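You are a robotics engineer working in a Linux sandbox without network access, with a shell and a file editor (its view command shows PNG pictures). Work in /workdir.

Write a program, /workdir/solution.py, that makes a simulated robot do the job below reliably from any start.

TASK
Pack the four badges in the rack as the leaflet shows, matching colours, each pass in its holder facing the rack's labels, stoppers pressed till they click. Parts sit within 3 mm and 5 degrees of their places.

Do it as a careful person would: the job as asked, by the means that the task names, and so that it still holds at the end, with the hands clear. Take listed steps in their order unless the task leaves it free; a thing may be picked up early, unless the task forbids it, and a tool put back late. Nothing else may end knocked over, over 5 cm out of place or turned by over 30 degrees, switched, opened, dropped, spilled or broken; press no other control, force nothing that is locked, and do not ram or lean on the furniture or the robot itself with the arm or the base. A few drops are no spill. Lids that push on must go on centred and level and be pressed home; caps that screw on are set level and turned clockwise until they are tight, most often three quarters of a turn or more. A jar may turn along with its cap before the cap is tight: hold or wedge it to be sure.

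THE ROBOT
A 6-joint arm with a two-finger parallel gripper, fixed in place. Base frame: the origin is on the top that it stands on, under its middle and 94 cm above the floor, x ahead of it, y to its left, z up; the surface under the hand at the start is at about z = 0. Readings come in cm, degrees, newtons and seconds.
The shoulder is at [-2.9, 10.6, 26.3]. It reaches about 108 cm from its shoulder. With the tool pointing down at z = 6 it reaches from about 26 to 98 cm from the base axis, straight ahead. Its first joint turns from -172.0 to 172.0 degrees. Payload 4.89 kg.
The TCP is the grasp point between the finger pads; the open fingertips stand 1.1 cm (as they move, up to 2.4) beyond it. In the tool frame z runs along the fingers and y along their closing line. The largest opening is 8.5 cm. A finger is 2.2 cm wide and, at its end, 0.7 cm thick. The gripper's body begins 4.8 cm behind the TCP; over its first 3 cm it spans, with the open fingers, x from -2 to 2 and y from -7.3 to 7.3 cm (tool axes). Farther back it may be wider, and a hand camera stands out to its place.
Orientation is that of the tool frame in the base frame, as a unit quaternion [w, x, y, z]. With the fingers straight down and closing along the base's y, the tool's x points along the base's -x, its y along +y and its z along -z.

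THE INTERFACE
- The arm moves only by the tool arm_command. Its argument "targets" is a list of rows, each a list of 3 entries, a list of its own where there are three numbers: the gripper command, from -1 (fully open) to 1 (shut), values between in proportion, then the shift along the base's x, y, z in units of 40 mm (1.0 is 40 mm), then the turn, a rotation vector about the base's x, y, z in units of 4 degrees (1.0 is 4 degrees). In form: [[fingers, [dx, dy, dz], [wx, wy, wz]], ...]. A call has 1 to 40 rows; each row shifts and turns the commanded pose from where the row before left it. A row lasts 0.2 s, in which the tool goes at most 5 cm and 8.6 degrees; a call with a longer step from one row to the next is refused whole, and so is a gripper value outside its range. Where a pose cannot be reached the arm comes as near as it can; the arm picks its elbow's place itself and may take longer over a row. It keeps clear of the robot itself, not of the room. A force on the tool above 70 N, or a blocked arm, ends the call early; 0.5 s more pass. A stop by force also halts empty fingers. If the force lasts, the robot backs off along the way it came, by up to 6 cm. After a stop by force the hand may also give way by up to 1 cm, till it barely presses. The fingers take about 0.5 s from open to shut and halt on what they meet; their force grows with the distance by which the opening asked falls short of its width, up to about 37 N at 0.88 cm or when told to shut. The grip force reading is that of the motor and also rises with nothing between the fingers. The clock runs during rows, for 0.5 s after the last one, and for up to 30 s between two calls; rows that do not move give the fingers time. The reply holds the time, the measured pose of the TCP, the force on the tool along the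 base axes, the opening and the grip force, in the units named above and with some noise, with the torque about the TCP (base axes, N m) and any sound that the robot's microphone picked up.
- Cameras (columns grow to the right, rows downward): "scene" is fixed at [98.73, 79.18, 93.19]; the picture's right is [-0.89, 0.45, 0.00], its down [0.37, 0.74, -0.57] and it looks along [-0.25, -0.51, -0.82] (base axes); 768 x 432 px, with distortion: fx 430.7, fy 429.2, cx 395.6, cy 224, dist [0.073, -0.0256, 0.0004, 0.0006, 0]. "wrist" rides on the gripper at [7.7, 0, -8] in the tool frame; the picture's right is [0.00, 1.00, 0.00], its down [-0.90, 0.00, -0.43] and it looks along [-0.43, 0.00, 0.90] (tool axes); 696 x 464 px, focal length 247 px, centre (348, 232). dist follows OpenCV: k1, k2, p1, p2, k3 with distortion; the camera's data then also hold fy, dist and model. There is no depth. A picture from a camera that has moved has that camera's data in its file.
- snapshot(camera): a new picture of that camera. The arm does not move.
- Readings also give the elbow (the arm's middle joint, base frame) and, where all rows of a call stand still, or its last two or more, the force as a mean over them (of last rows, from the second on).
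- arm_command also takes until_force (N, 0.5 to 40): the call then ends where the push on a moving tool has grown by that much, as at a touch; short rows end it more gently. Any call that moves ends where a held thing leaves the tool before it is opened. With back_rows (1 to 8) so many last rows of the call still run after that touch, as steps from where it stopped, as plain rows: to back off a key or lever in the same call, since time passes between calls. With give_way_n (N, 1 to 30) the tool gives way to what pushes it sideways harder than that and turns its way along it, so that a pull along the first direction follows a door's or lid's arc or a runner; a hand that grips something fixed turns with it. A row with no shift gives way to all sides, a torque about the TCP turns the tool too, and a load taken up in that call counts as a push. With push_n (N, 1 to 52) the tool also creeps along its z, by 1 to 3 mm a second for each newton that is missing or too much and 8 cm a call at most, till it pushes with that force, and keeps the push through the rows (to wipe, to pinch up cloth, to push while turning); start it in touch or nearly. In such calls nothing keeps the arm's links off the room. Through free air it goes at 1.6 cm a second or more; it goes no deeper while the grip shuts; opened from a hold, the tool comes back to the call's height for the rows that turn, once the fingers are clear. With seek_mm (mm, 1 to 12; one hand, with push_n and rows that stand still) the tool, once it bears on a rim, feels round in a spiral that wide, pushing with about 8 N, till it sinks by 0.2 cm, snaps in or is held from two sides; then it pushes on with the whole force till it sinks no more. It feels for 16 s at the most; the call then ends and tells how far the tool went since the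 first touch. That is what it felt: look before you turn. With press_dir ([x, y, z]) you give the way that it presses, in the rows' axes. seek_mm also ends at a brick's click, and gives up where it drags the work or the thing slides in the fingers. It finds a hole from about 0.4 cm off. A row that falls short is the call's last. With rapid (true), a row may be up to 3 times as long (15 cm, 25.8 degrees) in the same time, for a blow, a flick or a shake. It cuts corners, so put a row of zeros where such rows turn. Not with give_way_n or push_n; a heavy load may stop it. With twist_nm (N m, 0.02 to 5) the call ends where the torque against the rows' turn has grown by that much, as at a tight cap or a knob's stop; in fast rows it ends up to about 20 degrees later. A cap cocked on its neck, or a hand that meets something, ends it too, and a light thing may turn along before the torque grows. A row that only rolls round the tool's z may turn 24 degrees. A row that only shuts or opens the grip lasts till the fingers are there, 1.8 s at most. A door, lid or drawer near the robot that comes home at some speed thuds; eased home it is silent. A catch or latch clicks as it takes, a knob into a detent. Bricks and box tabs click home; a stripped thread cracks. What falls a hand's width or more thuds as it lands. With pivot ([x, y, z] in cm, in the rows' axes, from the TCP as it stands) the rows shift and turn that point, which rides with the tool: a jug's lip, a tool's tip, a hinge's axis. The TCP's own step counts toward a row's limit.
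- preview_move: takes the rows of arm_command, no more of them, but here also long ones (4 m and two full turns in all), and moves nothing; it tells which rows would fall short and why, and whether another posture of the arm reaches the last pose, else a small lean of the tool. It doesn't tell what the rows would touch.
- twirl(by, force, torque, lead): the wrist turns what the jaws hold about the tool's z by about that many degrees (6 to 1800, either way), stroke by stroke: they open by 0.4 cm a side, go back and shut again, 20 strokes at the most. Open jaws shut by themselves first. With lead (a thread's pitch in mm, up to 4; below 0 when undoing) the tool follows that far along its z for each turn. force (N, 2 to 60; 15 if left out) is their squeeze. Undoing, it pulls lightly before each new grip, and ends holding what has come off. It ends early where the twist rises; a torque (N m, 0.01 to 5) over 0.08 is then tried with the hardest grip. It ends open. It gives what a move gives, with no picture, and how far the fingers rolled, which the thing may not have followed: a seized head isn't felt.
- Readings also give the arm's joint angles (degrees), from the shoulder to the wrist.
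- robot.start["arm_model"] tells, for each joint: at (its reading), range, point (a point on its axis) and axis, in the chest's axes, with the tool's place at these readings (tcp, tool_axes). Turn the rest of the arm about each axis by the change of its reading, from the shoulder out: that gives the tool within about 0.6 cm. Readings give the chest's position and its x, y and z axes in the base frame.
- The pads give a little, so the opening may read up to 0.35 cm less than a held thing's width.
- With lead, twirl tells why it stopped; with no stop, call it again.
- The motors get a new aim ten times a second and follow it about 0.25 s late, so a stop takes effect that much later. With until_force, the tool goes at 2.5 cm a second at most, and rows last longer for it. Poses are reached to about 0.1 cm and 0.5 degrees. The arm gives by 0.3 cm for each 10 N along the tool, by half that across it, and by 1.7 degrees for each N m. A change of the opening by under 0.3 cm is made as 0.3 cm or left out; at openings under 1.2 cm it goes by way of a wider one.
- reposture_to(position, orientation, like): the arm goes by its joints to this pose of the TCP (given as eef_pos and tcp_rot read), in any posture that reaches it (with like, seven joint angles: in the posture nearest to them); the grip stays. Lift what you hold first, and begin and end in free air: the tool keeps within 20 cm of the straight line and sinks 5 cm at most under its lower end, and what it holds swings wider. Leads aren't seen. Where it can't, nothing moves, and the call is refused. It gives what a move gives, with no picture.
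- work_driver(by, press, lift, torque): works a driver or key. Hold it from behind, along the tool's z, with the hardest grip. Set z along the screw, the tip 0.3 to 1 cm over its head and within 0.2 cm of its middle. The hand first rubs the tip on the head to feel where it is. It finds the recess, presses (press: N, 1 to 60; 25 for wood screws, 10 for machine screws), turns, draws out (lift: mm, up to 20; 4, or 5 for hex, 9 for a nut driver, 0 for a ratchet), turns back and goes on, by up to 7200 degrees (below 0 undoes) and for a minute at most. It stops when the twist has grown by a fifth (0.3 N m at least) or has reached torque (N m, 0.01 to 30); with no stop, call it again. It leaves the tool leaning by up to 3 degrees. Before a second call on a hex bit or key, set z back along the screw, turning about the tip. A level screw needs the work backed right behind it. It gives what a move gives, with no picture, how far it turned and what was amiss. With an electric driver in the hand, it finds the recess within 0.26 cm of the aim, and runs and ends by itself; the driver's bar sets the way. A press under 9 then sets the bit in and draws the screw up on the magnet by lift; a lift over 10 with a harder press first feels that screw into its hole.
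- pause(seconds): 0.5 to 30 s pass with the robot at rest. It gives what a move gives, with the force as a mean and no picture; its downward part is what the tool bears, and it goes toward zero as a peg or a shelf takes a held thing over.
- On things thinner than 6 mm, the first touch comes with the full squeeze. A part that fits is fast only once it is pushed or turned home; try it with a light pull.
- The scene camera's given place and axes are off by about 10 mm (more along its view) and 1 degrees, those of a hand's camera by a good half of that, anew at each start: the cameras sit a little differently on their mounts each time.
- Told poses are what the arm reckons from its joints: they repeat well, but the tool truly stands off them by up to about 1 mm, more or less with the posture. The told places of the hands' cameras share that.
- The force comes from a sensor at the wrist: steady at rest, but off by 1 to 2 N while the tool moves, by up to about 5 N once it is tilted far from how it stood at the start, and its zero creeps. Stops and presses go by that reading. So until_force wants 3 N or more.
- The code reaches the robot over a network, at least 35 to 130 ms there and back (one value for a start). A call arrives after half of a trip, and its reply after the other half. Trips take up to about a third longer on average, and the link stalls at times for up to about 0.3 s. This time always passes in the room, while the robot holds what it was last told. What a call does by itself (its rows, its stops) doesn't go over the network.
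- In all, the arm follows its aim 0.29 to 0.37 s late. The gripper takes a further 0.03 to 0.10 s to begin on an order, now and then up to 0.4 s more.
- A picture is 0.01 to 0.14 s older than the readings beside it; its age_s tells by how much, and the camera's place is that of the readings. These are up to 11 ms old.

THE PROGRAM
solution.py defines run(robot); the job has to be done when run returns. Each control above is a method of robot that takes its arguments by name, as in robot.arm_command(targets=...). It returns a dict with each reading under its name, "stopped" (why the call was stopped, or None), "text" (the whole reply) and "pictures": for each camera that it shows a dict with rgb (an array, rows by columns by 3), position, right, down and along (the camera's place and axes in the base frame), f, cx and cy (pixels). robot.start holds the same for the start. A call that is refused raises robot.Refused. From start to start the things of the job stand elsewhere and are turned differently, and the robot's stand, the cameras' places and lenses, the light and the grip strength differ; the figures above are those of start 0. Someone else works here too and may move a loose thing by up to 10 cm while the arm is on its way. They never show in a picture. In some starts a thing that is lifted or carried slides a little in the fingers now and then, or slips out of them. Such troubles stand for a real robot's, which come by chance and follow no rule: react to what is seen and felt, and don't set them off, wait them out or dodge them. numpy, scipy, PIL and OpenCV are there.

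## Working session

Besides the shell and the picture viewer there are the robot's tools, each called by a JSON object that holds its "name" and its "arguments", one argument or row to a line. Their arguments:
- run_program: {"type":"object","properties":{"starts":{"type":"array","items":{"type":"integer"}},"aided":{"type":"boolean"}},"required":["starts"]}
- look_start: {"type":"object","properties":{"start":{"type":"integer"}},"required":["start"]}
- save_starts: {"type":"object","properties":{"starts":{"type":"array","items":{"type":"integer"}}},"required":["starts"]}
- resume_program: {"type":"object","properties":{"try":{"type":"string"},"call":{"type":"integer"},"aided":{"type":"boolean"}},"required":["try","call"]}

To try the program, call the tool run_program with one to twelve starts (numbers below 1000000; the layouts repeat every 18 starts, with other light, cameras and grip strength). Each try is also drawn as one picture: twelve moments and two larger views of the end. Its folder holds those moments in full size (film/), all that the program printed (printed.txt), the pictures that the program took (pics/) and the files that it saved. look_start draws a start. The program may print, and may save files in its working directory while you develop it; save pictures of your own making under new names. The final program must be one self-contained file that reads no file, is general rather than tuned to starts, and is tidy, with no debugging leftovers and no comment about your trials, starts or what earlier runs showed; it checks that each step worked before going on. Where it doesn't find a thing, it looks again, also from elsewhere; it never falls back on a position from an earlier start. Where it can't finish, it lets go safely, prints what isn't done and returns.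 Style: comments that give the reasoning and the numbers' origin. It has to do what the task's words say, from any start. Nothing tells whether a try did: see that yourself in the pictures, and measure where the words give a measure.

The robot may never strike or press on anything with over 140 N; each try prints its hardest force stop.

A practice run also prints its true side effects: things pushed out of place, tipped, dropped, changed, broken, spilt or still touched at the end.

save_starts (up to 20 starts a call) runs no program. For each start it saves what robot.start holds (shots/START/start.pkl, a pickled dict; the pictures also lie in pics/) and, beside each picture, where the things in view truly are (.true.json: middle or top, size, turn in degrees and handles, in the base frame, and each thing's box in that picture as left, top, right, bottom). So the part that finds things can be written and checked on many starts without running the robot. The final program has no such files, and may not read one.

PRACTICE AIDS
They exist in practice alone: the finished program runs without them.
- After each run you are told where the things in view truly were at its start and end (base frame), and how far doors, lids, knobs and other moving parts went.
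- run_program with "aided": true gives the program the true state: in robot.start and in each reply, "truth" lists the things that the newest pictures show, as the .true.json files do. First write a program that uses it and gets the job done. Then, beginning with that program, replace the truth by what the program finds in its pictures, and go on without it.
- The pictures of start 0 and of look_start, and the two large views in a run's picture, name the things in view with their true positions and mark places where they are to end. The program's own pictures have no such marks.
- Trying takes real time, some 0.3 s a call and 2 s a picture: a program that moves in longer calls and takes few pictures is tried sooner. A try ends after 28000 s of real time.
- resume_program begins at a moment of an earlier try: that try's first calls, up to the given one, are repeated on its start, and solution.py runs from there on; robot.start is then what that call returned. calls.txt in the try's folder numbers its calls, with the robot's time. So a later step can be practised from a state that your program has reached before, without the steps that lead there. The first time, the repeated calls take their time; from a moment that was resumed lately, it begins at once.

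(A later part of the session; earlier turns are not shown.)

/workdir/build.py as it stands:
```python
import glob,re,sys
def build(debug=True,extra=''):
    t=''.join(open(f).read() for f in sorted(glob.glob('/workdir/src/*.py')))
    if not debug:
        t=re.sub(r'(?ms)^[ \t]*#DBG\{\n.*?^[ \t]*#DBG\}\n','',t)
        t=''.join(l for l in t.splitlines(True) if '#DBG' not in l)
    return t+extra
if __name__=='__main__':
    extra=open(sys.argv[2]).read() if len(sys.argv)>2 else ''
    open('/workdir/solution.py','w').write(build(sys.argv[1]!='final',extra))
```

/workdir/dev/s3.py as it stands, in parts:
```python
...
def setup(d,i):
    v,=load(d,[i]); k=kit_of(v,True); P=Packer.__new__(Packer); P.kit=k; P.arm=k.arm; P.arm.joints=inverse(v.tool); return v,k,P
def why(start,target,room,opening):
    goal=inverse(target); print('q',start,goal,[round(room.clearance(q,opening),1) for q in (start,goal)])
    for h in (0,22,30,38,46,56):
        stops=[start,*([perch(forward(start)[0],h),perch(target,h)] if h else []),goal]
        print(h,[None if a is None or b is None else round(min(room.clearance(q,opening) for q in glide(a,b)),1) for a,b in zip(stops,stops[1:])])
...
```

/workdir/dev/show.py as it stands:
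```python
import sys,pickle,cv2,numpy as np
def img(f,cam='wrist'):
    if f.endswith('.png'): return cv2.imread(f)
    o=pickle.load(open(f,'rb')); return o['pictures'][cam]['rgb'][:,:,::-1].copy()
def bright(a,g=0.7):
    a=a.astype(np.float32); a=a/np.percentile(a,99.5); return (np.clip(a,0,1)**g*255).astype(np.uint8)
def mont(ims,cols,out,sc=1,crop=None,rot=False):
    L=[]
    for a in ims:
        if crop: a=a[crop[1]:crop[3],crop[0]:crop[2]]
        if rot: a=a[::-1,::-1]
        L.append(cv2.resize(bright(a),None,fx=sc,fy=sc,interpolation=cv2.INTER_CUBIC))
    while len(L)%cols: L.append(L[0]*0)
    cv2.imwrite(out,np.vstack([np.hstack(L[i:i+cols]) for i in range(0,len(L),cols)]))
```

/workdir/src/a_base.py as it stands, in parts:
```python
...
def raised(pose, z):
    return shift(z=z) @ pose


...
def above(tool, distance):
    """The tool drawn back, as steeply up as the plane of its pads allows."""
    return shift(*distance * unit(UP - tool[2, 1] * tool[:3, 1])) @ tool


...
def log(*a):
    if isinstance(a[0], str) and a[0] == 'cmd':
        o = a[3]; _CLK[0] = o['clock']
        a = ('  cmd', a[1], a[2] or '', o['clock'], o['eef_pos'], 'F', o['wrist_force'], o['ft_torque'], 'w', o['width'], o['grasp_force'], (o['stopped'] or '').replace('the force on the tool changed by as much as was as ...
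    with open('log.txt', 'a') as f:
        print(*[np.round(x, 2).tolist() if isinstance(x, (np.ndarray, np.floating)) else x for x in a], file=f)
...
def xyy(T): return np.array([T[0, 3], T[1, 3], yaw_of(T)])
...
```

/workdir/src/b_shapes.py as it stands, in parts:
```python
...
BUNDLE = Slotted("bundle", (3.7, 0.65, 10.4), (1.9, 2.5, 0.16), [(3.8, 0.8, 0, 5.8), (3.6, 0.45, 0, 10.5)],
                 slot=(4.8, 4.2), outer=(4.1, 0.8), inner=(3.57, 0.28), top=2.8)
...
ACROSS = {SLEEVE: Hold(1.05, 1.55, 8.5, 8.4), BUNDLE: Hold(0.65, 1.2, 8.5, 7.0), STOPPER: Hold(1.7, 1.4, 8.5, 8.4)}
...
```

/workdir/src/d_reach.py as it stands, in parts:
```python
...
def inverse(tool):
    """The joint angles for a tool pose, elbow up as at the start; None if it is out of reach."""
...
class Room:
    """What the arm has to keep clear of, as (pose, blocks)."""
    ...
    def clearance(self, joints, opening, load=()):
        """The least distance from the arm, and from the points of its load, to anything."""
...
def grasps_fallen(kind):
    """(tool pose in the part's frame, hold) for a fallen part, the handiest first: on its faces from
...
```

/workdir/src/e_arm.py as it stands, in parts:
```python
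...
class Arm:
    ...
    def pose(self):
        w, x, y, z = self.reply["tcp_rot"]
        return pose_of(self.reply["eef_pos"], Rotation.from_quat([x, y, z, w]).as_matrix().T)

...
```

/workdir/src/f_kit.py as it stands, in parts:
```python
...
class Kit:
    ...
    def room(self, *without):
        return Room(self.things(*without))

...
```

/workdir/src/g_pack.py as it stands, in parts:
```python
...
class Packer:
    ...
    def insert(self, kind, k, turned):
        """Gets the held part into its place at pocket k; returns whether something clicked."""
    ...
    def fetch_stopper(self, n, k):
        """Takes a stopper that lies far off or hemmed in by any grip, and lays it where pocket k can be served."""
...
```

```bash
cd /workdir && grep -v -E "cmd|lag|foot" runs/044_start114/log.txt | tail -70 | cut -c1-260
```

```text
look 102 gripped stopper [89.96, -4.21, 3.2]
TRUE gripped sleeve stopper off [-0.03, 0.04, 0.05] yaw -179.4 tilt 0 [0.0, 1.7]
look 103 over pocket [75.11, 19.8, 27.99]
TRUE carried sleeve stopper off [-0.1, 0.02, -0.02] yaw -179.7 tilt 0 [24.8, 26.5]
check [-0.0, -0.04, -0.03] 0.73 0.72
look 104 placed stopper [75.04, 19.75, 19.26]
TRUE placed True sleeve stopper off [-0.08, -0.02, 0.05] yaw 180.0 tilt 0 [12.2, 13.9]
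roomiest 0 0
roomiest 94 0.75
== drag stopper [70.03, 13.87, 93.68] lean 30.0
look 105 hover [68.22, 9.69, 6.71]
stopper check [-0.01, 0.04, -0.01] 0.95
TRUE to take sleeve stopper off [-0.06, 0.0, 0.05] yaw 0.3 tilt 0 [0.0, 1.7]
look 106 hover [66.28, 6.23, 26.19]
  stopper? [69.62, 13.72, 93.52] 0.96 0.9 [-0.03, 0.07, 0.08]
  stopper? [72.87, 8.21, 90.21] 0.37 0.5 [0.25, -0.42, -0.79]
roomiest 0 0
roomiest 100 0.75
== drag stopper [69.62, 13.72, 93.52] lean 30.0
look 107 hover [67.78, 9.49, 6.68]
stopper check [-0.03, 0.02, -0.03] 0.7
TRUE to take sleeve stopper off [0.01, -0.0, -0.05] yaw -0.5 tilt 0 [0.0, 1.7]
look 108 hover [65.83, 6.13, 26.1]
  stopper? [69.44, 13.72, 93.3] 0.94 0.93 [-0.03, 0.07, 0.08]
  stopper? [71.81, 5.98, 119.8] 0.41 0.4 [0.12, 0.01, -0.6]
  stopper? [72.86, 8.08, 90.13] 0.41 0.59 [0.23, -0.43, -0.79]
roomiest 0 0
roomiest 108 0.75
== drag stopper [69.44, 13.72, 93.3] lean 25.0
look 109 hover [68.11, 9.61, 6.88]
stopper check [-0.06, -0.01, 0.01] 0.78
TRUE to take sleeve stopper off [0.03, -0.04, 0.05] yaw -0.3 tilt 0 [0.0, 1.7]
look 110 hover [65.64, 6.11, 26.17]
  stopper? [69.02, 13.66, 93.95] 0.96 0.88 [-0.03, 0.07, 0.08]
  stopper? [72.86, 8.07, 89.98] 0.47 0.66 [0.23, -0.47, -0.78]
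roomiest 23 0.27
== fetch stopper [69.02, 13.66, 93.95] to [63.08, 12.97, 93.95] [3.34, 0.78, -150.0] lean 40.0
! setback no clear way for the arm
look 111 setback [65.65, 6.11, 26.17]
! truth []
roomiest 23 0.27
== fetch stopper [69.02, 13.66, 93.95] to [63.08, 12.97, 93.95] [3.34, 0.78, -150.0] lean 40.0
! setback no clear way for the arm
look 112 setback [65.65, 6.11, 26.16]
! truth []
roomiest 23 0.27
== fetch stopper [69.02, 13.66, 93.95] to [63.08, 12.97, 93.95] [3.34, 0.78, -150.0] lean 40.0
! setback no clear way for the arm
look 113 setback [65.65, 6.11, 26.17]
! truth []
roomiest 23 0.27
== fetch stopper [69.02, 13.66, 93.95] to [63.08, 12.97, 93.95] [3.34, 0.78, -150.0] lean 40.0
! setback no clear way for the arm
look 114 setback [65.65, 6.11, 26.17]
! truth []
roomiest 23 0.27
== fetch stopper [69.02, 13.66, 93.95] to [63.08, 12.97, 93.95] [3.34, 0.78, -150.0] lean 40.0
! setback no clear way for the arm
look 115 setback [65.65, 6.11, 26.17]
! truth []
roomiest 23 0.27
== fetch stopper [69.02, 13.66, 93.95] to [63.08, 12.97, 93.95] [3.34, 0.78, -150.0] lean 40.0
! setback no clear way for the arm
look 116 setback [65.65, 6.11, 26.17]
! truth []
TROUBLE too many tries at one part
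look 117 trouble [65.65, 6.11, 26.17]
! truth []
look 118 end [72.49, 22.17, 33.72]
cpu 168.826796003
```

```bash
cd /workdir && grep -v -E "cmd|lag|foot|in slot" runs/044_start103/log.txt | grep -v "^look" | tail -50 | cut -c1-260; cat dev/lib.py
```

```text
! lost [82.81, 58.0, 23.21] [('black lanyar', [88.7, 58.1, 1.5], 108)]
! tracked 5 0.48 [88.53, 58.09, 1.4] z [0.96, -0.15, -0.22] y [-0.22, 0.04, -0.97]
TRUE tracked black lanyard bundle off [-0.03, -0.13, 0.14] yaw 0.8 tilt 108 [-0.7, 3.7]
! tracked 8 0.46 [88.67, 58.07, 1.6] z [0.94, -0.14, -0.3] y [-0.3, 0.04, -0.95]
TRUE tracked black lanyard bundle off [-0.04, 0.09, 0.05] yaw 0.2 tilt 108 [-0.7, 3.7]
! tracked 0 0 [0,0,0] z [0.94, -0.14, -0.3]
TRUE tracked black lanyard bundle off [-0.04, 0.09, 0.05] yaw 0.2 tilt 108 [-0.7, 3.7]
! setback a part slipped out of the fingers
! truth [('black lanyar', [88.7, 58.1, 1.5], 108)]
! picks 0
== take bundle (4.8, 4.2) ('blue', 180) pocket 2 lean 30.0
check [-0.02, 0.01, 0.08] 0.95 0.95
TRUE to take blue lanyard bundle off [-0.16, 0.06, 0.0] yaw 0.1 tilt 0 [1.0, 11.4]
TRUE gripped blue lanyard bundle off [-0.18, 0.2, -0.0] yaw -0.0 tilt 0 [1.0, 11.4]
TRUE carried blue lanyard bundle off [-0.19, 0.19, -0.01] yaw -0.1 tilt 0 [16.1, 26.5]
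check [0.01, 0.04, 0.3] 0.43 0.17000000178813934
! studied rack [-0.03, -0.06, -0.0] 0.91 2
TRUE carried blue lanyard bundle off [-0.09, 0.22, -0.05] yaw -0.4 tilt 0 [16.0, 26.5]
   pressed 12.33 None
TRUE placed False blue lanyard bundle off [-0.13, 0.06, 0.0] yaw -0.1 tilt 0 [1.5, 11.9]
== slide bundle [-6.06, 5.22, -0.0] (-4.8, 4.2) lean 0.0
check [0.07, -0.04, -0.11] 0.92 0.93
! slid [-0.0, -0.01, 0.08] None
== take bundle (4.8, -4.2) ('green', 180) pocket 3 lean 20.0
check [-0.03, 0.02, 0.08] 0.99 0.99
TRUE to take green lanyard bundle off [-0.14, 0.09, 0.0] yaw -0.1 tilt 0 [1.0, 11.4]
TRUE gripped green lanyard bundle off [-0.04, 0.17, -0.0] yaw -0.1 tilt 0 [1.0, 11.4]
TRUE carried green lanyard bundle off [-0.07, 0.17, 0.01] yaw 0.2 tilt 0 [16.1, 26.5]
check [0.02, 0.05, -0.08] 0.74 0.33000001311302185
! studied rack [-0.02, -0.0, -0.05] 0.8 2
TRUE carried green lanyard bundle off [-0.08, 0.15, 0.01] yaw -0.2 tilt 0 [16.1, 26.5]
   pressed 12.28 None
TRUE placed False green lanyard bundle off [-0.1, 0.07, 0.0] yaw -0.0 tilt 0 [1.5, 11.9]
! tracked 4 0.52 [87.23, 57.48, 0.95] z [0.96, 0.28, 0.02] y [-0.02, -0.01, 1.0]
TRUE tracked black lanyard bundle off [0.07, -0.35, 0.18] yaw 179.5 tilt 90 [0.0, 1.3]
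! tracked 7 0.51 [87.26, 57.51, 1.02] z [0.96, 0.29, 0.01] y [-0.01, 0.0, 1.0]
TRUE tracked black lanyard bundle off [0.05, -0.42, 0.16] yaw 179.4 tilt 90 [0.0, 1.3]
! tracked 0 0 [0,0,0] z [0.96, 0.29, 0.01]
TRUE tracked black lanyard bundle off [0.05, -0.42, 0.16] yaw 179.4 tilt 90 [0.0, 1.3]
! picks 0
! tracked 4 0.83 [87.25, 57.52, 0.79] z [0.96, 0.29, 0.02] y [0.03, -0.02, -1.0]
TRUE tracked black lanyard bundle off [-0.04, 0.2, 0.16] yaw -0.5 tilt 90 [0.0, 1.3]
! tracked 7 0.79 [87.28, 57.51, 0.84] z [0.96, 0.29, 0.01] y [0.01, -0.01, -1.0]
TRUE tracked black lanyard bundle off [-0.05, 0.24, 0.14] yaw -0.6 tilt 90 [0.0, 1.3]
! tracked 0 0 [0,0,0] z [0.96, 0.29, 0.01]
TRUE tracked black lanyard bundle off [-0.05, 0.24, 0.14] yaw -0.6 tilt 90 [0.0, 1.3]
! picks 0
TROUBLE a bundle has fallen where it can't be found or gripped
! truth [('black lanyar', [87.4, 57.6, 0.6], 90)]
cpu 159.151435574
import sys,pickle,json,glob,time
sys.path.insert(0,'/workdir'); sys.path.insert(0,'/workdir/dev')
import build
exec(compile(build.build(),'sol','exec'))
from show import bright,mont,img
np.set_printoptions(precision=2,suppress=True,linewidth=200)
def start(s): return pickle.load(open(f'/workdir/shots/{s}/start.pkl','rb'))
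def truth(s): return json.load(open(f'/workdir/shots/{s}/pics/000_scene.true.json'))['things']
def ldv(f,m,w=None):
    o=pickle.load(open(f,'rb')); return View(o['pictures']['wrist'],o.get('width',8.5) if w is None else w,m)
def draw(v,items,sc=2,crop=None,hiders=(),mask=False):
    im=cv2.resize(bright(v.rgb[:,:,::-1]),None,fx=sc,fy=sc,interpolation=cv2.INTER_CUBIC)
    for shape,pose in items:
        P=apply(pose,shape.points); P=P[v.shows(P,[(pose,shape.blocks),*hiders])]
        for q in (v.project(P)+0.5)*sc-0.5: cv2.circle(im,(int(round(q[0]*16)),int(round(q[1]*16))),14,(255,0,255),-1,cv2.LINE_AA,4)
    if mask:
        c,_=cv2.findContours(cv2.resize(v.free,None,fx=sc,fy=sc,interpolation=0),cv2.RETR_LIST,cv2.CHAIN_APPROX_SIMPLE); cv2.drawContours(im,c,-1,(0,255,0),1)
    if crop: im=im[int(crop[1]*sc):int(crop[3]*sc),int(crop[0]*sc):int(crop[2]*sc)]
    return im
def sheet(ims,cols,out='/workdir/v/a.png'):
    ims=list(ims)
    while len(ims)%cols: ims.append(ims[0]*0)
    cv2.imwrite(out,np.vstack([np.hstack(ims[i:i+cols]) for i in range(0,len(ims),cols)]))
def xyy(T): return np.array([T[0,3],T[1,3],yaw_of(T)])
def mount4():
    m=Mount(start(4)); _a=np.radians(25.45)
    m.true=m.told@turn(-0.259,0.655,0.139); m.true[:3,3]+=[-0.517,-0.179,-0.78]; m.margin=4; return m
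def lv(f,m):
    o=pickle.load(open(f,'rb')); p=dict(o['picture']); p['rgb']=cv2.imdecode(p['rgb'],1)
    v=View(p,o['width'],m); v.truth=o['truth']; v.tag=o['tag']; v.saved=o['mount']; v.state=o.get('state'); return v
def views(d,m): return [lv(f,m) for f in sorted(glob.glob(f'/workdir/{d}/v[0-9]*.pkl'))]
def dm(m): 
    e=inv(m.told)@m.true; return np.r_[e[:3,3],Rotation.from_matrix(e[:3,:3]).as_rotvec(degrees=True)]
def tparts(T,kind):
    out=[]
    for t in T:
        k=[k for k in ('stopper','sleeve','bundle','pass') if k in t['name']][0]
        if k==kind: out.append(shift(t['centre'][0],t['centre'][1],t['foot_top_z'][0])@turn(z=t['yaw']+180))
    return out
def tstand(s,kind):
    T=tparts(truth(s),kind); c=T[0].copy(); c[:3,3]=np.mean([t[:3,3] for t in T],0); c[2,3]=0; return c
def err(a,b):
    e=xyy(inv(b)@a); e[2]=(e[2]+90)%180-90; return e

class NoArm: pass
def kit_of(v):
    s=v.state; k=Kit(NoArm()); k.arm.mount=v.mount; k.rack,k.leaflet,k.stoppers,k.packed,k.labels=s['rack'],s['leaflet'],s['stoppers'],s['packed'],s['labels']
    for K in STEPS[:3]:
        if K.name in s['stands']: k.stands[K]=Stand(K,s['stands'][K.name][0]); k.stands[K].parts=s['stands'][K.name][1]
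    return k
def run_views(d):
    s=int(d.split('start')[1]); f=sorted(glob.glob(f'/workdir/runs/{d}/v[0-9]*.pkl')); m=Mount(start(s%18)); V=[lv(x,m) for x in f]
    m.true=V[-1].saved; m.margin=5; return V
_kit_of=kit_of
def kit_of(v,strays=False):
    k=_kit_of(v)
    if strays:
        for n,c,p in v.state.get('strays',[]): s=Stray({K.name:K for K in STEPS}[n],c); s.pose=p; k.strays.append(s)
    return k
```

```bash
cd /workdir && grep -E "^==|^!|TRUE stopper|calibration" runs/044_start114/log.txt | cut -c1-200 | head -50; ls runs/044_start114/ | grep -v pkl; ls runs/044_start114/film
```

```text
high calibration [75.09, 24.98, 89.95] 0.82 [6.72, 0.55, -7.34]
low calibration [75.09, 24.98, -89.98] 0.88 [6.72, 0.55, -7.35]
TRUE stopper sleeve stopper off [-0.02, 0.0, 0.05] yaw -179.6 tilt 0 [0.0, 1.7]
TRUE stopper sleeve stopper off [-0.01, -0.01, 0.05] yaw 0.4 tilt 0 [0.0, 1.7]
TRUE stopper sleeve stopper off [-0.0, -0.02, 0.05] yaw -180.0 tilt 0 [0.0, 1.7]
TRUE stopper sleeve stopper off [-0.05, -0.23, 0.05] yaw 177.5 tilt 0 [0.0, 1.7]
== take sleeve (5.3, 3.8) (None, 0) pocket 3 lean 0.0
== take sleeve (-5.3, 3.8) (None, 0) pocket 2 lean 0.0
== take sleeve (5.3, -3.8) (None, 0) pocket 1 lean 0.0
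== take sleeve (-5.3, -3.8) (None, 0) pocket 0 lean 0.0
== take bundle (-4.8, 4.2) ('orange', 180) pocket 0 lean 0.0
== take bundle (4.8, 4.2) ('blue', 180) pocket 2 lean 0.0
! hand 346.9 15.0 [0.05, 0.21, -0.49] tilt 0 [4.1, 14.5] w 0.17  
== take bundle (-4.8, -4.2) ('black', 180) pocket 1 lean 5.0
== take bundle (4.8, -4.2) ('green', 180) pocket 3 lean 20.0
== take pass (-3.8, 3.0) ('green', 180) pocket 3 lean 0.0
== take pass (-3.8, -3.0) ('blue', 180) pocket 2 lean 0.0
== take pass (3.8, 3.0) ('black', 180) pocket 1 lean 0.0
== take pass (3.8, -3.0) ('orange', 180) pocket 0 lean 0.0
== take stopper [60.29, 22.12, 127.6] pocket 3 lean 0.0
== take stopper [50.69, 4.81, 87.57] pocket 2 lean 0.0
! hand 717.5 24.0 [16.7, -1.67, -8.19] tilt 0 [12.2, 13.9] w 0.0 stopped in row 10: the held thing left the tool; the commanded pose is now the measured one thud
! lost [73.35, 24.0, 23.69] [('sleeve stopp', [59.1, 17.8, 0.9], 180)]
! tracked 6 0.6 [59.15, 17.8, 0.84] z [0.02, -0.0, -1.0] y [0.95, -0.32, 0.02]
! tracked 10 0.69 [59.15, 17.81, 0.87] z [0.01, -0.0, -1.0] y [0.95, -0.32, 0.01]
! tracked 0 0 [0,0,0] z [-0.0, -0.0, -1.0]
! setback a part slipped out of the fingers
! truth [('sleeve stopp', [59.1, 17.8, 0.9], 180)]
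! picks 30
! onward 270 82
== stand up stopper [63.14, 21.8, 1.45] -0.26 grasp [0.0, 0.67, 0.05] lean 140.0
! hand 820.5 19.0 [-0.4, 11.29, 17.48] tilt 0 [0.0, 1.7] w 0.0 stopped in row 4: the held thing left the tool; the commanded pose is now the measured one 
! lost [60.04, 17.6, 19.24] []
! tracked 6 0.65 [70.02, 13.87, 0.85] z [0.01, -0.0, 1.0] y [-1.0, -0.06, 0.01]
! tracked 10 0.64 [70.04, 13.86, 0.82] z [-0.01, -0.01, 1.0] y [-1.0, -0.06, -0.01]
! tracked 0 0 [0,0,0] z [0.0, -0.0, 1.0]
! setback a part slipped out of the fingers
! truth []
== take stopper [54.3, -7.88, 2.96] pocket 2 lean 0.0
== take stopper [89.89, -4.1, 40.54] pocket 1 lean 0.0
== drag stopper [70.03, 13.87, 93.68] lean 30.0
== drag stopper [69.62, 13.72, 93.52] lean 30.0
== drag stopper [69.44, 13.72, 93.3] lean 25.0
== fetch stopper [69.02, 13.66, 93.95] to [63.08, 12.97, 93.95] [3.34, 0.78, -150.0] lean 40.0
! setback no clear way for the arm
! truth []
== fetch stopper [69.02, 13.66, 93.95] to [63.08, 12.97, 93.95] [3.34, 0.78, -150.0] lean 40.0
! setback no clear way for the arm
! truth []
== fetch stopper [69.02, 13.66, 93.95] to [63.08, 12.97, 93.95] [3.34, 0.78, -150.0] lean 40.0
calls.txt
film
film.png
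log.txt
pics
printed.txt
solution.py
00_0s.png
01_47s.png
02_91s.png
03_137s.png
04_176s.png
05_259s.png
06_323s.png
07_456s.png
08_566s.png
09_784s.png
10_919s.png
11_1030s.png
```

```bash
cd /workdir/dev && cat > /tmp/t1.py <<'E'
import sys; sys.path.insert(0,'/workdir/dev')
from s3 import *
v,k,P=setup('044_start114',111)
print([xyy(s) for s in k.stoppers], xyy(k.rack), xyy(k.leaflet), k.packed)
got={}
class E(Exception): pass
def hover(pose,grasp,hold): got.update(pose=pose,grasp=grasp,hold=hold); raise E
P.hover=hover
try: P.fetch_stopper(0,[i for i in range(4) if k.packed[i]==3][0])
except E: pass
T=got['pose']@got['grasp']; h=got['hold']; room=k.room()
print(T, h)
tg=above(T,h.depth+3); print(tg)
why(inverse(v.tool),tg,room,np.ceil(h.opening*2)/2)
for z in (0,1,2,3,4,6): print(z, room.clearance(inverse(above(T,z)),h.opening), room.clearance(inverse(raised(T,z)),h.opening))
E
python /tmp/t1.py
```

```text
[array([69.02, 13.66, 93.95])] [ 75.07  24.98 -89.96] [ 42.09  31.95 -89.3 ] [3, 4, 4, 4]
[[ 0.43 -0.83  0.36 68.02]
 [-0.64 -0.56 -0.53 16.94]
 [ 0.64  0.   -0.77  3.3 ]
 [ 0.    0.    0.    1.  ]] Hold(top=1.7, depth=0.95, opening=6.3076923076923075, width=2.1)
[[ 0.43 -0.83  0.36 68.02]
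 [-0.64 -0.56 -0.53 16.94]
 [ 0.64  0.   -0.77  7.25]
 [ 0.    0.    0.    1.  ]]
q [ -7.04  17.55  97.28 114.95  89.99  60.71] [  16.56   44.05  104.63  162.76  127.84 -112.24] [np.float64(11.5), np.float64(0.4)]
0 [np.float64(-1.0)]
22 [np.float64(11.5), np.float64(6.5), np.float64(0.3)]
30 [np.float64(11.5), np.float64(11.5), np.float64(0.2)]
38 [np.float64(11.5), np.float64(11.5), np.float64(-0.3)]
46 [np.float64(11.5), np.float64(11.5), np.float64(-0.5)]
56 [np.float64(11.5), np.float64(11.5), np.float64(-0.9)]
0 0.4759463523435583 0.4759463523435583
1 0.5007658566322163 0.5007658566321879
2 0.5007658566322163 0.5007658566322163
3 0.5007658566322163 0.5007658566321879
4 0.5007658566322021 0.5007658566322021
6 0.5007658566322163 0.5007658566322163
```

```bash
cd /workdir && for r in $(ls runs | cut -d_ -f1 | sort -u | tail -22); do n=$(ls -d runs/${r}_* | wc -l); forced=$(grep -l -E "^(DROPS|STAGES)" runs/${r}_*/solution.py 2>/dev/null | wc -l); echo "run $r n=$n forced=$forced"; if [ $forced = 0 ]; then for d in runs/${r}_*; do [ -f $d/log.txt ] && awk -v d=$d '/^== (take|stand|fetch)/{k=$3; if(k=="stray"||k=="up")k=$4} /left the tool|slipped out/{ if ($1=="cmd") s=s" "k"@"$0~/x/?s" "k:s" "k } END{if(s)print "   ",d,s}' $d/log.txt; done; fi; done 2>&1 | cut -c1-200; grep -c "" runs/044_start103/log.txt
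```

```text
run 023 n=1 forced=0
run 024 n=1 forced=0
run 025 n=1 forced=0
run 026 n=1 forced=0
run 027 n=1 forced=0
run 028 n=4 forced=0
    runs/028_start14  sleeve
run 029 n=1 forced=0
run 030 n=1 forced=0
run 031 n=6 forced=0
    runs/031_start27  pass stopper
run 032 n=10 forced=0
    runs/032_start24  bundle
    runs/032_start28  pass
    runs/032_start33  pass
    runs/032_start34  bundle
run 033 n=8 forced=0
run 034 n=6 forced=6
run 035 n=5 forced=5
run 036 n=12 forced=0
run 037 n=4 forced=0
    runs/037_start79  bundle
run 038 n=4 forced=0
    runs/038_start79  bundle pass pass stopper
run 039 n=3 forced=0
run 040 n=8 forced=0
    runs/040_start103  pass
    runs/040_start107  bundle pass
    runs/040_start85  sleeve stopper stopper
run 041 n=3 forced=3
run 042 n=3 forced=3
run 043 n=2 forced=2
run 044 n=10 forced=0
    runs/044_start103  sleeve bundle
    runs/044_start114  stopper stopper
    runs/044_start119  bundle
620
```

```bash
cd /workdir && python dev/end.py 044 2>&1 | head -20; grep -n -E "take pass|take bundle|placed.*green|foot" runs/044_start109/log.txt | sed -n 1,200p | grep -A14 "take pass.*green" | cut -c1-200
```

```text
044_start103 est
    sl  -0.00,+0.15  -0.00,+0.15  -0.00,+0.16  -0.00,+0.17
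    bu  -0.10,+0.25  ?  -0.10,+0.06  -0.10,+0.07
    pa  ?  ?  ?  ?
044_start109 est
    sl  +0.06,+0.04  +0.06,+0.02  -0.04,-0.00  -0.04,+0.07
    bu  -0.04,+0.14  -0.04,+0.02  -0.04,+0.10  -0.34,+0.07
    pa  -0.04,+0.14  -0.04,+0.12  -0.04,+0.10  -0.34,+0.07
044_start110 est
    sl  -0.02,+0.04  -0.01,+0.09  +0.06,+0.08  -0.00,+0.06
    bu  -0.02,+0.04  -0.01,+0.09  -0.01,+0.00  +0.07,-0.01
    pa  -0.09,+0.11  -0.01,+0.09  -0.01,+0.00  -0.07,-0.01
044_start111 est
    sl  +0.00,-0.10  +0.00,-0.08  -0.10,-0.07  +0.00,-0.05
    bu  +0.00,+0.00  -0.10,+0.02  -0.10,+0.03  -0.10,+0.05
    pa  -0.10,+0.00  -0.10,+0.02  -0.10,+0.03  -0.10,+0.05
044_start113 est
    sl  -0.02,+0.09  +0.05,+0.10  -0.01,+0.11  -0.08,+0.12
    bu  -0.02,+0.09  -0.02,+0.17  -0.01,+0.25  +0.06,+0.26
    pa  -0.02,+0.09  -0.02,+0.17  -0.15,+0.25  +0.14,+0.19
503:== take pass (-3.8, 3.0) ('green', 180) pocket 3 lean 0.0
528:   foot (0, 0.45, 14.8) [0.0, 0.5, 14.79]
531:   foot (0, 0.45, 10.8) [-0.05, 0.43, 10.82]
534:   foot (0, 0.3, 10.6) [-0.05, 0.25, 10.61]
537:   foot (0, -0.18, 10.6) [-0.02, -0.17, 10.58]
540:   foot (0, -0.18, 8.6) [0.04, -0.14, 8.56]
543:   foot (0, 0.05, 8.3) [0.08, 0.01, 8.33]
546:   foot (0, 0.05, 6.290000000000001) [0.01, 0.02, 6.26]
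549:   foot (0.12, 0.05, 6.290000000000001) [0.05, 0.05, 6.27]
552:   foot (-0.12, 0.05, 6.290000000000001) [-0.08, 0.07, 6.27]
555:   foot (0, 0.05, 6.290000000000001) [0.02, 0.01, 6.3]
569:== take pass (3.8, 3.0) ('black', 180) pocket 1 lean 0.0
594:   foot (0, 0.45, 14.8) [-0.02, 0.52, 14.73]
597:   foot (0, 0.45, 10.8) [-0.0, 0.5, 10.77]
600:   foot (0, 0.3, 10.6) [-0.03, 0.25, 10.56]
```

```bash
cd /workdir && for d in 031_start27 032_start28 032_start33 038_start79 040_start103 040_start107; do echo "### $d"; awk '/^== (take|stand|fetch)/{l=$0; p=($0~/pass/)} p&&/left the tool/&&$1=="cmd"{print substr(l,1,80); print substr($0,1,170)} p&&/^! (lost|truth)/{print substr($0,1,200)}' runs/$d/log.txt; tail -2 runs/$d/printed.txt; done
```

```text
### 031_start27
== take pass (3.8, 3.0) ('black', 180) pocket 1 lean 0.0
  cmd 9  644.4 [83.56, 0.16, 16.58] F [0.8, -0.4, -0.2] [0.06, 0.12, 0.02] w 0.0 31.2 stopped in row 5: the held thing left the tool; the commanded pose is now the measur
! truth []
Setback: a part slipped out of the fingers
Setback: a part slipped out of the fingers
### 032_start28
== take pass (3.8, -3.0) ('orange', 180) pocket 0 lean 0.0
  cmd 9  562.2 [58.96, 37.75, 20.71] F [-0.4, 0.2, -0.2] [-0.02, -0.04, -0.01] w 0.0 29.5 stopped in row 9: the held thing left the tool; the commanded pose is now the me
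! truth [('visitor pass', [50.9, 31.8, 1.8], 114)]
! truth [('visitor pass', [50.8, 31.8, 1.8], 114)]
! truth [('visitor pass', [50.8, 31.8, 1.8], 114)]
! truth [('visitor pass', [50.8, 31.8, 1.8], 114)]
! truth [('visitor pass', [50.8, 31.8, 1.8], 114)]
! truth [('visitor pass', [50.8, 31.8, 1.8], 114)]
! truth [('visitor pass', [50.8, 31.8, 1.8], 114)]
! truth [('visitor pass', [50.8, 31.8, 1.8], 114)]
Not done: badge 3 of 4 lacks its pass, stopper
Not done: badge 4 of 4 lacks its stopper
### 032_start33
== take pass (3.8, 3.0) ('black', 180) pocket 1 lean 0.0
  cmd 9  574.6 [53.27, 40.11, 15.76] F [-0.8, -0.9, 0.4] [0.14, -0.11, 0.0] w 0.0 26.2 stopped in row 5: the held thing left the tool; the commanded pose is now the measu
! truth []
Setback: a part slipped out of the fingers
All four badges are packed.
### 038_start79
== take pass (3.8, -3.0) ('orange', 180) pocket 0 lean 0.0
  cmd 9  910.2 [47.64, 46.89, 15.44] F [-0.6, -0.4, -1.0] [0.04, -0.09, 0.01] w 0.0 25.9 stopped in row 5: the held thing left the tool; the commanded pose is now the mea
! lost [47.64, 46.89, 15.44] []
! truth []
== take stray pass pocket 0 lean 0.0
  cmd 9  993.0 [47.44, 46.49, 17.88] F [0.1, 0.2, -0.8] [-0.05, 0.01, 0.0] w 0.0 26.1 stopped in row 6: the held thing left the tool; the commanded pose is now the measur
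! lost [47.44, 46.49, 17.88] []
! truth []
Not done: badge 3 of 4 lacks its stopper
Not done: badge 4 of 4 lacks its stopper
### 040_start103
== take pass (-3.8, 3.0) ('green', 180) pocket 3 lean 15.0
  cmd 9  540.6 [68.8, 34.43, 17.79] F [-0.6, 1.1, 0.5] [-0.21, -0.07, -0.01] w 0.0 25.7 stopped in row 6: the held thing left the tool; the commanded pose is now the meas
! lost [68.8, 34.43, 17.79] []
! truth []
Not done: badge 3 of 4 lacks its stopper
Not done: badge 4 of 4 lacks its stopper
### 040_start107
== take pass (-3.8, 3.0) ('green', 180) pocket 3 lean 0.0
  cmd 9  599.2 [63.33, 35.27, 16.16] F [-0.1, 0.3, 0.6] [-0.05, -0.01, 0.0] w 0.0 25.6 stopped in row 5: the held thing left the tool; the commanded pose is now the measu
! lost [63.33, 35.27, 16.16] []
! truth []
Setback: a part slipped out of the fingers
All four badges are packed.
```

```bash
cd /workdir && sed -n 503,568p runs/044_start109/log.txt | cut -c1-190; grep -E "TRUE.*green" runs/044_start109/log.txt
```

```text
== take pass (-3.8, 3.0) ('green', 180) pocket 3 lean 0.0
  cmd 2  530.3 [56.93, 27.56, 24.37] F [1.5, -0.2, 1.3] [0.02, 0.24, 0.08] w 2.55 0.0  
      lag [0.01, -0.02, -0.04] [0.11, 0.01, -0.09]
  cmd 9  532.9 [59.88, 17.69, 14.97] F [0.9, 0.0, 1.4] [-0.02, 0.12, 0.04] w 2.55 0.1  
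      lag [-0.0, 0.02, 0.01] [-0.09, -0.24, -0.12]
look 55 hover [59.85, 17.71, 15.0]
check [0.01, 0.04, 0.2] 0.9 0.87
TRUE to take press pass off [-0.03, 0.14, 0.02] yaw 0.1 tilt 2 [1.0, 9.6]
  cmd 2  535.4 [59.86, 17.68, 14.49] F [0.8, 0.5, 1.0] [-0.09, 0.12, 0.04] w 2.55 0.0  
      lag [-0.0, 0.0, 0.03] [-0.09, -0.24, 0.16]
  cmd 16 {'until_force': 5} 539.3 [59.91, 17.72, 10.15] F [1.1, -0.7, 0.8] [0.08, 0.15, 0.04] w 2.55 0.1  
      lag [0.05, 0.04, -0.01] [-0.08, -0.24, 0.15]
  cmd 2  540.7 [59.92, 17.72, 10.16] F [1.1, -0.3, 1.2] [0.08, 0.14, 0.04] w 0.07 24.3  
      lag [0.04, 0.03, 0.0] [0.35, 0.08, 0.1]
look 56 gripped pass [59.9, 17.71, 10.2]
TRUE gripped press pass off [-0.03, -0.02, 0.02] yaw -0.0 tilt 0 [1.0, 9.6]
  cmd 9  543.4 [59.83, 17.68, 20.73] F [1.3, -0.1, -1.0] [-0.01, 0.18, 0.02] w 0.07 24.1  
      lag [-0.06, -0.02, 0.01] [-0.17, 0.3, 0.07]
  cmd 13  546.7 [85.14, 35.57, 27.07] F [0.6, -0.8, 0.4] [0.08, 0.07, 0.03] w 0.07 24.3  
      lag [-0.01, 0.02, -0.03] [-0.16, -0.32, -0.09]
look 57 over pocket [85.11, 35.57, 27.09]
TRUE carried press pass off [-0.09, 0.03, 0.01] yaw 0.1 tilt 0 [17.9, 26.5]
check [-0.02, -0.05, 0.02] 0.78 0.64
  cmd 8 {'until_force': 6} 550.5 [85.54, 35.6, 23.95] F [1.5, -0.2, 1.0] [0.0, 0.2, 0.04] w 0.07 23.8  
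      lag [-0.01, 0.02, -0.01] [-0.17, -0.32, -0.11]
   foot (0, 0.45, 14.8) [0.0, 0.5, 14.79]
  cmd 28 {'until_force': 4} 556.9 [85.54, 35.59, 19.98] F [1.4, -0.8, 0.5] [0.09, 0.2, 0.03] w 0.07 24.0  
      lag [-0.01, 0.01, 0.02] [0.24, 0.08, -0.2]
   foot (0, 0.45, 10.8) [-0.05, 0.43, 10.82]
  cmd 2 {'until_force': 6} 558.0 [85.39, 35.59, 19.77] F [1.4, -0.6, 0.5] [0.07, 0.17, 0.05] w 0.07 24.0  
      lag [-0.0, 0.02, 0.01] [0.24, 0.24, -0.19]
   foot (0, 0.3, 10.6) [-0.05, 0.25, 10.61]
  cmd 4 {'until_force': 6} 559.6 [84.94, 35.56, 19.74] F [1.6, -0.4, 0.5] [0.05, 0.22, 0.03] w 0.07 24.3  
      lag [0.03, -0.02, -0.02] [0.24, 0.08, -0.19]
   foot (0, -0.18, 10.6) [-0.02, -0.17, 10.58]
  cmd 18 {'until_force': 3.5} 563.9 [84.93, 35.56, 17.72] F [1.6, -0.4, 0.6] [0.03, 0.22, 0.05] w 0.07 23.7  
      lag [0.02, -0.01, -0.04] [-0.16, -0.16, -0.2]
   foot (0, -0.18, 8.6) [0.04, -0.14, 8.56]
  cmd 3 {'until_force': 3.5} 565.2 [85.12, 35.59, 17.49] F [1.2, -0.6, 0.6] [0.06, 0.16, 0.03] w 0.07 24.5  
      lag [-0.03, 0.01, 0.03] [-0.56, 0.08, 0.38]
   foot (0, 0.05, 8.3) [0.08, 0.01, 8.33]
  cmd 10 {'until_force': 3.5} 568.0 [85.1, 35.58, 15.42] F [1.4, -0.6, 1.2] [0.07, 0.2, 0.04] w 0.07 24.3  
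      lag [-0.05, 0.01, -0.03] [-0.08, -0.08, 0.37]
   foot (0, 0.05, 6.290000000000001) [0.01, 0.02, 6.26]
  cmd 3 {'until_force': 3.5} 569.3 [85.17, 35.5, 15.43] F [0.9, -0.3, 0.9] [0.01, 0.12, 0.04] w 0.07 24.2  
      lag [0.03, 0.05, -0.02] [0.16, 0.16, -0.11]
   foot (0.12, 0.05, 6.290000000000001) [0.05, 0.05, 6.27]
  cmd 4 {'until_force': 3.5} 570.9 [85.19, 35.63, 15.43] F [1.3, -0.7, 1.3] [0.07, 0.16, 0.03] w 0.07 24.0  
      lag [0.05, -0.07, -0.02] [0.17, 0.17, -0.11]
   foot (-0.12, 0.05, 6.290000000000001) [-0.08, 0.07, 6.27]
  cmd 3 {'until_force': 3.5} 572.2 [85.09, 35.57, 15.46] F [1.3, -0.4, 0.6] [0.04, 0.17, 0.04] w 0.07 24.4  
      lag [-0.06, -0.01, 0.01] [-0.08, -0.08, -0.2]
   foot (0, 0.05, 6.290000000000001) [0.02, 0.01, 6.3]
  cmd 2  573.5 [85.09, 35.57, 15.45] F [1.7, -0.4, 0.6] [0.04, 0.24, 0.03] w 1.6 0.0  
      lag [-0.04, -0.0, -0.0] [-0.05, -0.05, -0.13]
  cmd 4  575.1 [85.12, 35.58, 20.27] F [1.3, -0.7, 0.1] [0.08, 0.17, 0.02] w 1.6 0.1  
      lag [0.0, 0.01, 0.02] [-0.04, -0.04, -0.09]
  cmd 2  576.4 [85.12, 35.57, 20.26] F [1.5, -0.9, 0.0] [0.1, 0.2, 0.02] w 0.0 25.3  
      lag [0.0, -0.01, 0.0] [-0.02, -0.02, -0.06]
  cmd 24 {'until_force': 6} 582.0 [85.13, 35.57, 14.7] F [1.3, -0.4, 1.0] [0.04, 0.18, 0.04] w 0.0 25.1  
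      lag [0.01, -0.0, 0.0] [-0.02, -0.02, -0.04]
   pressed 12.3 None
  cmd 4  583.5 [85.14, 35.57, 20.26] F [1.5, 0.2, 0.5] [-0.06, 0.19, 0.03] w 0.0 25.5  
      lag [0.02, -0.0, 0.0] [-0.02, -0.02, -0.04]
look 58 placed pass [85.11, 35.57, 20.24]
TRUE placed False press pass off [-0.27, 0.1, 0.02] yaw -0.0 tilt 0 [1.9, 10.5]
TRUE ('green', 180) green lanyard bundle off [-0.07, -0.01, -0.0] yaw -0.4 tilt 0 [1.0, 11.4]
TRUE to take green lanyard bundle off [-0.0, -0.05, 0.0] yaw 0.4 tilt 0 [1.0, 11.4]
TRUE gripped green lanyard bundle off [-0.02, 0.11, 0.0] yaw 0.5 tilt 1 [1.0, 11.4]
TRUE carried green lanyard bundle off [-0.07, 0.13, 0.01] yaw -0.1 tilt 0 [16.1, 26.5]
TRUE placed False green lanyard bundle off [-0.19, 0.05, 0.0] yaw -0.0 tilt 0 [1.5, 11.9]
TRUE ('green', 180) press pass off [-0.03, 0.11, 0.02] yaw 0.3 tilt 2 [1.0, 9.6]
```

```bash
cd /workdir && cat dev/end.py; python - <<'E'
import glob,re,ast,numpy as np
rows={}
for f in sorted(glob.glob('runs/0[34]*/log.txt')):
    for l in open(f):
        m=re.match(r'TRUE (placed \w+|carried|gripped) .*?(bundle|pass|stopper|sleeve) off (\[.*?\]) yaw (\S+) tilt (\S+)',l)
        if m and 'stopper' not in l:
            v=ast.literal_eval(m[3])
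            if np.abs(v).max()<0.6: rows.setdefault((m[1][:7],m[2]),[]).append(v)
for k,v in sorted(rows.items()):
    v=np.array(v); print(k,len(v),'mean',v.mean(0).round(2),'sd',v.std(0).round(2),'|x|>.2',(abs(v[:,0])>.2).mean().round(3),'|x|>.27',(abs(v[:,0])>.27).mean().round(3))
E
```

```text
from lib import *
for dd in sorted(sum((glob.glob(f'/workdir/runs/{a}*') for a in sys.argv[1:]),[])):
    F=sorted(glob.glob(dd+'/v[0-9]*.pkl')); O=[pickle.load(open(f,'rb')) for f in F[-14:]]; rack=O[-1]['state']['rack']; got={}; src='est'
    for o in O:
        for t in o['truth'] or []:
            if 'rack' in t['name']: rack=flat(*t['centre'][:2],t['yaw']+180); src='true'
    for o in O:
        for t in o['truth'] or []:
            k=[k for k in ('stand','rack','leaflet','stopper','sleeve','bundle','pass','') if k in t['name']][0]
            c=apply(inv(rack),t['centre'])
            if k in('stopper','sleeve','bundle','pass') and abs(c[1])<1.5 and abs(c[0])<18:
                p=int(np.argmin(abs(np.array(POCKET_X)-c[0]))); y=(t['yaw']-yaw_of(rack))%360-180
                if k in('stopper','sleeve'): y=(y+90)%180-90
                ok=k in('stopper','sleeve') or t['name'].split()[0] in [('orange','visitor'),('black','staff'),('blue','contractor'),('green','press')][p]
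                got[k,p]='%+.2f,%+.2f'%(c[0]-POCKET_X[p],c[1])+('' if abs(y)<2 else ' YAW%d'%y)+('' if ok else ' COLOUR')+('' if abs(c[2]-dict(sleeve=7,bundle=6.7,stopper=13.1).get(k,6.2))<0.1 else ' Z%.2f'%c[2])+('' if t['tilt']<3 else ' T%d'%t['tilt'])
    print(dd.split('/')[-1],src)
    for k in ('sleeve','bundle','pass'): print('  ',k[:2],*[got.get((k,p),'?') for p in range(4)],sep='  ')
('carried', 'bundle') 178 mean [-0.01  0.17 -0.02] sd [0.08 0.04 0.1 ] |x|>.2 0.006 |x|>.27 0.0
('carried', 'pass') 154 mean [-0.01 -0.   -0.02] sd [0.06 0.04 0.08] |x|>.2 0.0 |x|>.27 0.0
('carried', 'sleeve') 224 mean [-0.01  0.01 -0.02] sd [0.07 0.05 0.11] |x|>.2 0.018 |x|>.27 0.004
('gripped', 'bundle') 193 mean [-0.01  0.14 -0.  ] sd [0.07 0.06 0.02] |x|>.2 0.0 |x|>.27 0.0
('gripped', 'pass') 167 mean [-0.   -0.01  0.02] sd [0.06 0.04 0.01] |x|>.2 0.0 |x|>.27 0.0
('gripped', 'sleeve') 247 mean [-0.    0.01 -0.  ] sd [0.06 0.05 0.03] |x|>.2 0.004 |x|>.27 0.0
('placed ', 'bundle') 172 mean [-0.01  0.05  0.  ] sd [0.18 0.07 0.  ] |x|>.2 0.279 |x|>.27 0.163
('placed ', 'pass') 151 mean [-0.01  0.05  0.02] sd [0.09 0.07 0.  ] |x|>.2 0.02 |x|>.27 0.0
('placed ', 'sleeve') 215 mean [-0.01 -0.02  0.  ] sd [0.07 0.05 0.  ] |x|>.2 0.005 |x|>.27 0.0
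```

```bash
cd /workdir/dev && cat > /tmp/t2.py <<'E'
import sys; sys.path.insert(0,'/workdir/dev')
from s3 import *
n=len(glob.glob('/workdir/runs/044_start103/v*.pkl'))
v,k,P=setup('044_start103',n-2)
s=k.strays[0]; print(s.pose, {K.name:xyy(st.pose) for K,st in k.stands.items()}, xyy(k.rack), xyy(k.leaflet))
room=k.room(s); empty=Room([])
res=collections.Counter()
for g,h in grasps_fallen(BUNDLE):
    if h is not ACROSS[BUNDLE]: continue
    t=s.pose@g; tools=[t,above(t,2),above(t,4.5),raised(t,9)]
    q=[inverse(x) for x in tools]
    if any(x is None for x in q): res['reach']+=1; continue
    print(g[:3,3], round(np.degrees(np.arccos(-t[2,2]))), 'elbow',[round(x[2]) for x in q],'room',[round(room.clearance(x,8.5),2) for x in q],'table',round(empty.clearance(q[0],8.5),2))
print(res)
E
python /tmp/t2.py
```

```text
[[ 0.29  0.01  0.96 82.29]
 [-0.96 -0.01  0.29 56.02]
 [ 0.01 -1.    0.01  0.61]
 [ 0.    0.    0.    1.  ]] {'sleeve': array([68.23, -6.62, 74.22]), 'bundle': array([73.47, 59.  , 82.06]), 'pass': array([73.54, 37.43, 72.  ])} [ 84.94  30.   -89.97] [ 52.47  19.23 -90.58]
[-0.   -1.42  6.88] 30 elbow [20, 22, 23, 23] room [np.float64(-3.07), np.float64(-1.57), np.float64(-0.38), np.float64(1.27)] table 0.52
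[-0.   -1.42  6.88] 30 elbow [20, 22, 23, 23] room [np.float64(-3.07), np.float64(-1.57), np.float64(-0.38), np.float64(1.27)] table 0.52
[-0.   -1.41  6.64] 40 elbow [32, 34, 35, 37] room [np.float64(-1.17), np.float64(-1.15), np.float64(-1.12), np.float64(0.35)] table 0.47
[-0.   -1.41  6.64] 40 elbow [32, 34, 35, 37] room [np.float64(-2.8), np.float64(-1.15), np.float64(-1.12), np.float64(0.35)] table -0.0
[-0.   -1.35  6.44] 50 elbow [37, 39, 40, 43] room [np.float64(-3.41), np.float64(-1.68), np.float64(-0.96), np.float64(-0.5)] table 0.4
[-0.   -1.35  6.44] 50 elbow [37, 39, 40, 43] room [np.float64(-3.81), np.float64(-3.09), np.float64(-0.96), np.float64(-0.5)] table -2.29
[-0.   -1.41  8.31] 40 elbow [23, 25, 27, 29] room [np.float64(-4.05), np.float64(-2.38), np.float64(-0.57), np.float64(1.59)] table 0.48
[-0.   -1.41  8.31] 40 elbow [23, 25, 27, 29] room [np.float64(-4.05), np.float64(-2.38), np.float64(-0.57), np.float64(1.59)] table 0.01
[-0.   -1.35  8.1 ] 50 elbow [29, 31, 33, 36] room [np.float64(-4.42), np.float64(-2.63), np.float64(-0.7), np.float64(0.66)] table 0.42
[-0.   -1.35  8.1 ] 50 elbow [29, 31, 33, 36] room [np.float64(-4.42), np.float64(-3.08), np.float64(-0.7), np.float64(0.66)] table -2.28
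[-0.   -1.37  3.81] 20 elbow [22, 23, 23, 23] room [np.float64(-1.19), np.float64(-1.17), np.float64(-1.15), np.float64(0.13)] table 0.54
[-0.   -1.37  3.81] 20 elbow [22, 23, 23, 23] room [np.float64(-1.19), np.float64(-1.17), np.float64(-1.15), np.float64(0.13)] table 0.54
[-0.   -1.42  3.55] 30 elbow [38, 39, 39, 40] room [np.float64(-1.11), np.float64(-1.09), np.float64(-1.06), np.float64(-0.25)] table 0.5
[-0.   -1.42  3.55] 30 elbow [38, 39, 39, 40] room [np.float64(-1.11), np.float64(-1.09), np.float64(-1.06), np.float64(-0.25)] table 0.5
[-0.   -1.41  3.31] 40 elbow [45, 46, 47, 49] room [np.float64(-1.22), np.float64(-1.2), np.float64(-1.08), np.float64(-0.74)] table 0.45
[-0.   -1.41  3.31] 40 elbow [45, 46, 47, 49] room [np.float64(-1.22), np.float64(-1.2), np.float64(-1.08), np.float64(-0.74)] table -0.02
[-0.   -1.35  3.11] 50 elbow [49, 50, 51, 53] room [np.float64(-3.72), np.float64(-1.75), np.float64(-1.19), np.float64(-0.89)] table 0.38
[-0.   -1.35  3.11] 50 elbow [49, 50, 51, 53] room [np.float64(-3.72), np.float64(-1.75), np.float64(-1.19), np.float64(-0.89)] table -2.31
[-0.   -1.26  1.38] 10 elbow [14, 14, 13, 10] room [np.float64(-2.31), np.float64(-1.2), np.float64(-1.18), np.float64(0.36)] table 0.54
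[-0.   -1.26  1.38] 10 elbow [14, 14, 13, 10] room [np.float64(-2.31), np.float64(-1.2), np.float64(-1.18), np.float64(0.36)] table 0.54
[-0.   -1.37  1.1 ] 20 elbow [37, 37, 37, 37] room [np.float64(-1.16), np.float64(-1.14), np.float64(-0.94), np.float64(0.43)] table 0.52
[-0.   -1.37  1.1 ] 20 elbow [37, 37, 37, 37] room [np.float64(-1.16), np.float64(-1.14), np.float64(-0.94), np.float64(0.43)] table 0.52
[-0.   -1.42  0.84] 30 elbow [48, 48, 49, 49] room [np.float64(-1.17), np.float64(-1.15), np.float64(-1.12), np.float64(0.42)] table 0.48
[-0.   -1.42  0.84] 30 elbow [48, 48, 49, 49] room [np.float64(-1.17), np.float64(-1.15), np.float64(-1.12), np.float64(0.42)] table 0.48
[-0.   -1.41  0.61] 40 elbow [54, 55, 56, 57] room [np.float64(-0.64), np.float64(-0.63), np.float64(-0.62), np.float64(0.5)] table 0.43
[-0.   -1.41  0.61] 40 elbow [54, 55, 56, 57] room [np.float64(-1.94), np.float64(-0.63), np.float64(-0.62), np.float64(0.5)] table -0.04
[-0.   -1.35  0.41] 50 elbow [56, 58, 59, 61] room [np.float64(-1.73), np.float64(-0.82), np.float64(0.07), np.float64(0.76)] table 0.36
[-0.   -1.35  0.41] 50 elbow [56, 58, 59, 61] room [np.float64(-3.33), np.float64(-2.32), np.float64(-0.37), np.float64(0.76)] table -2.33
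Counter({'reach': 148})
```

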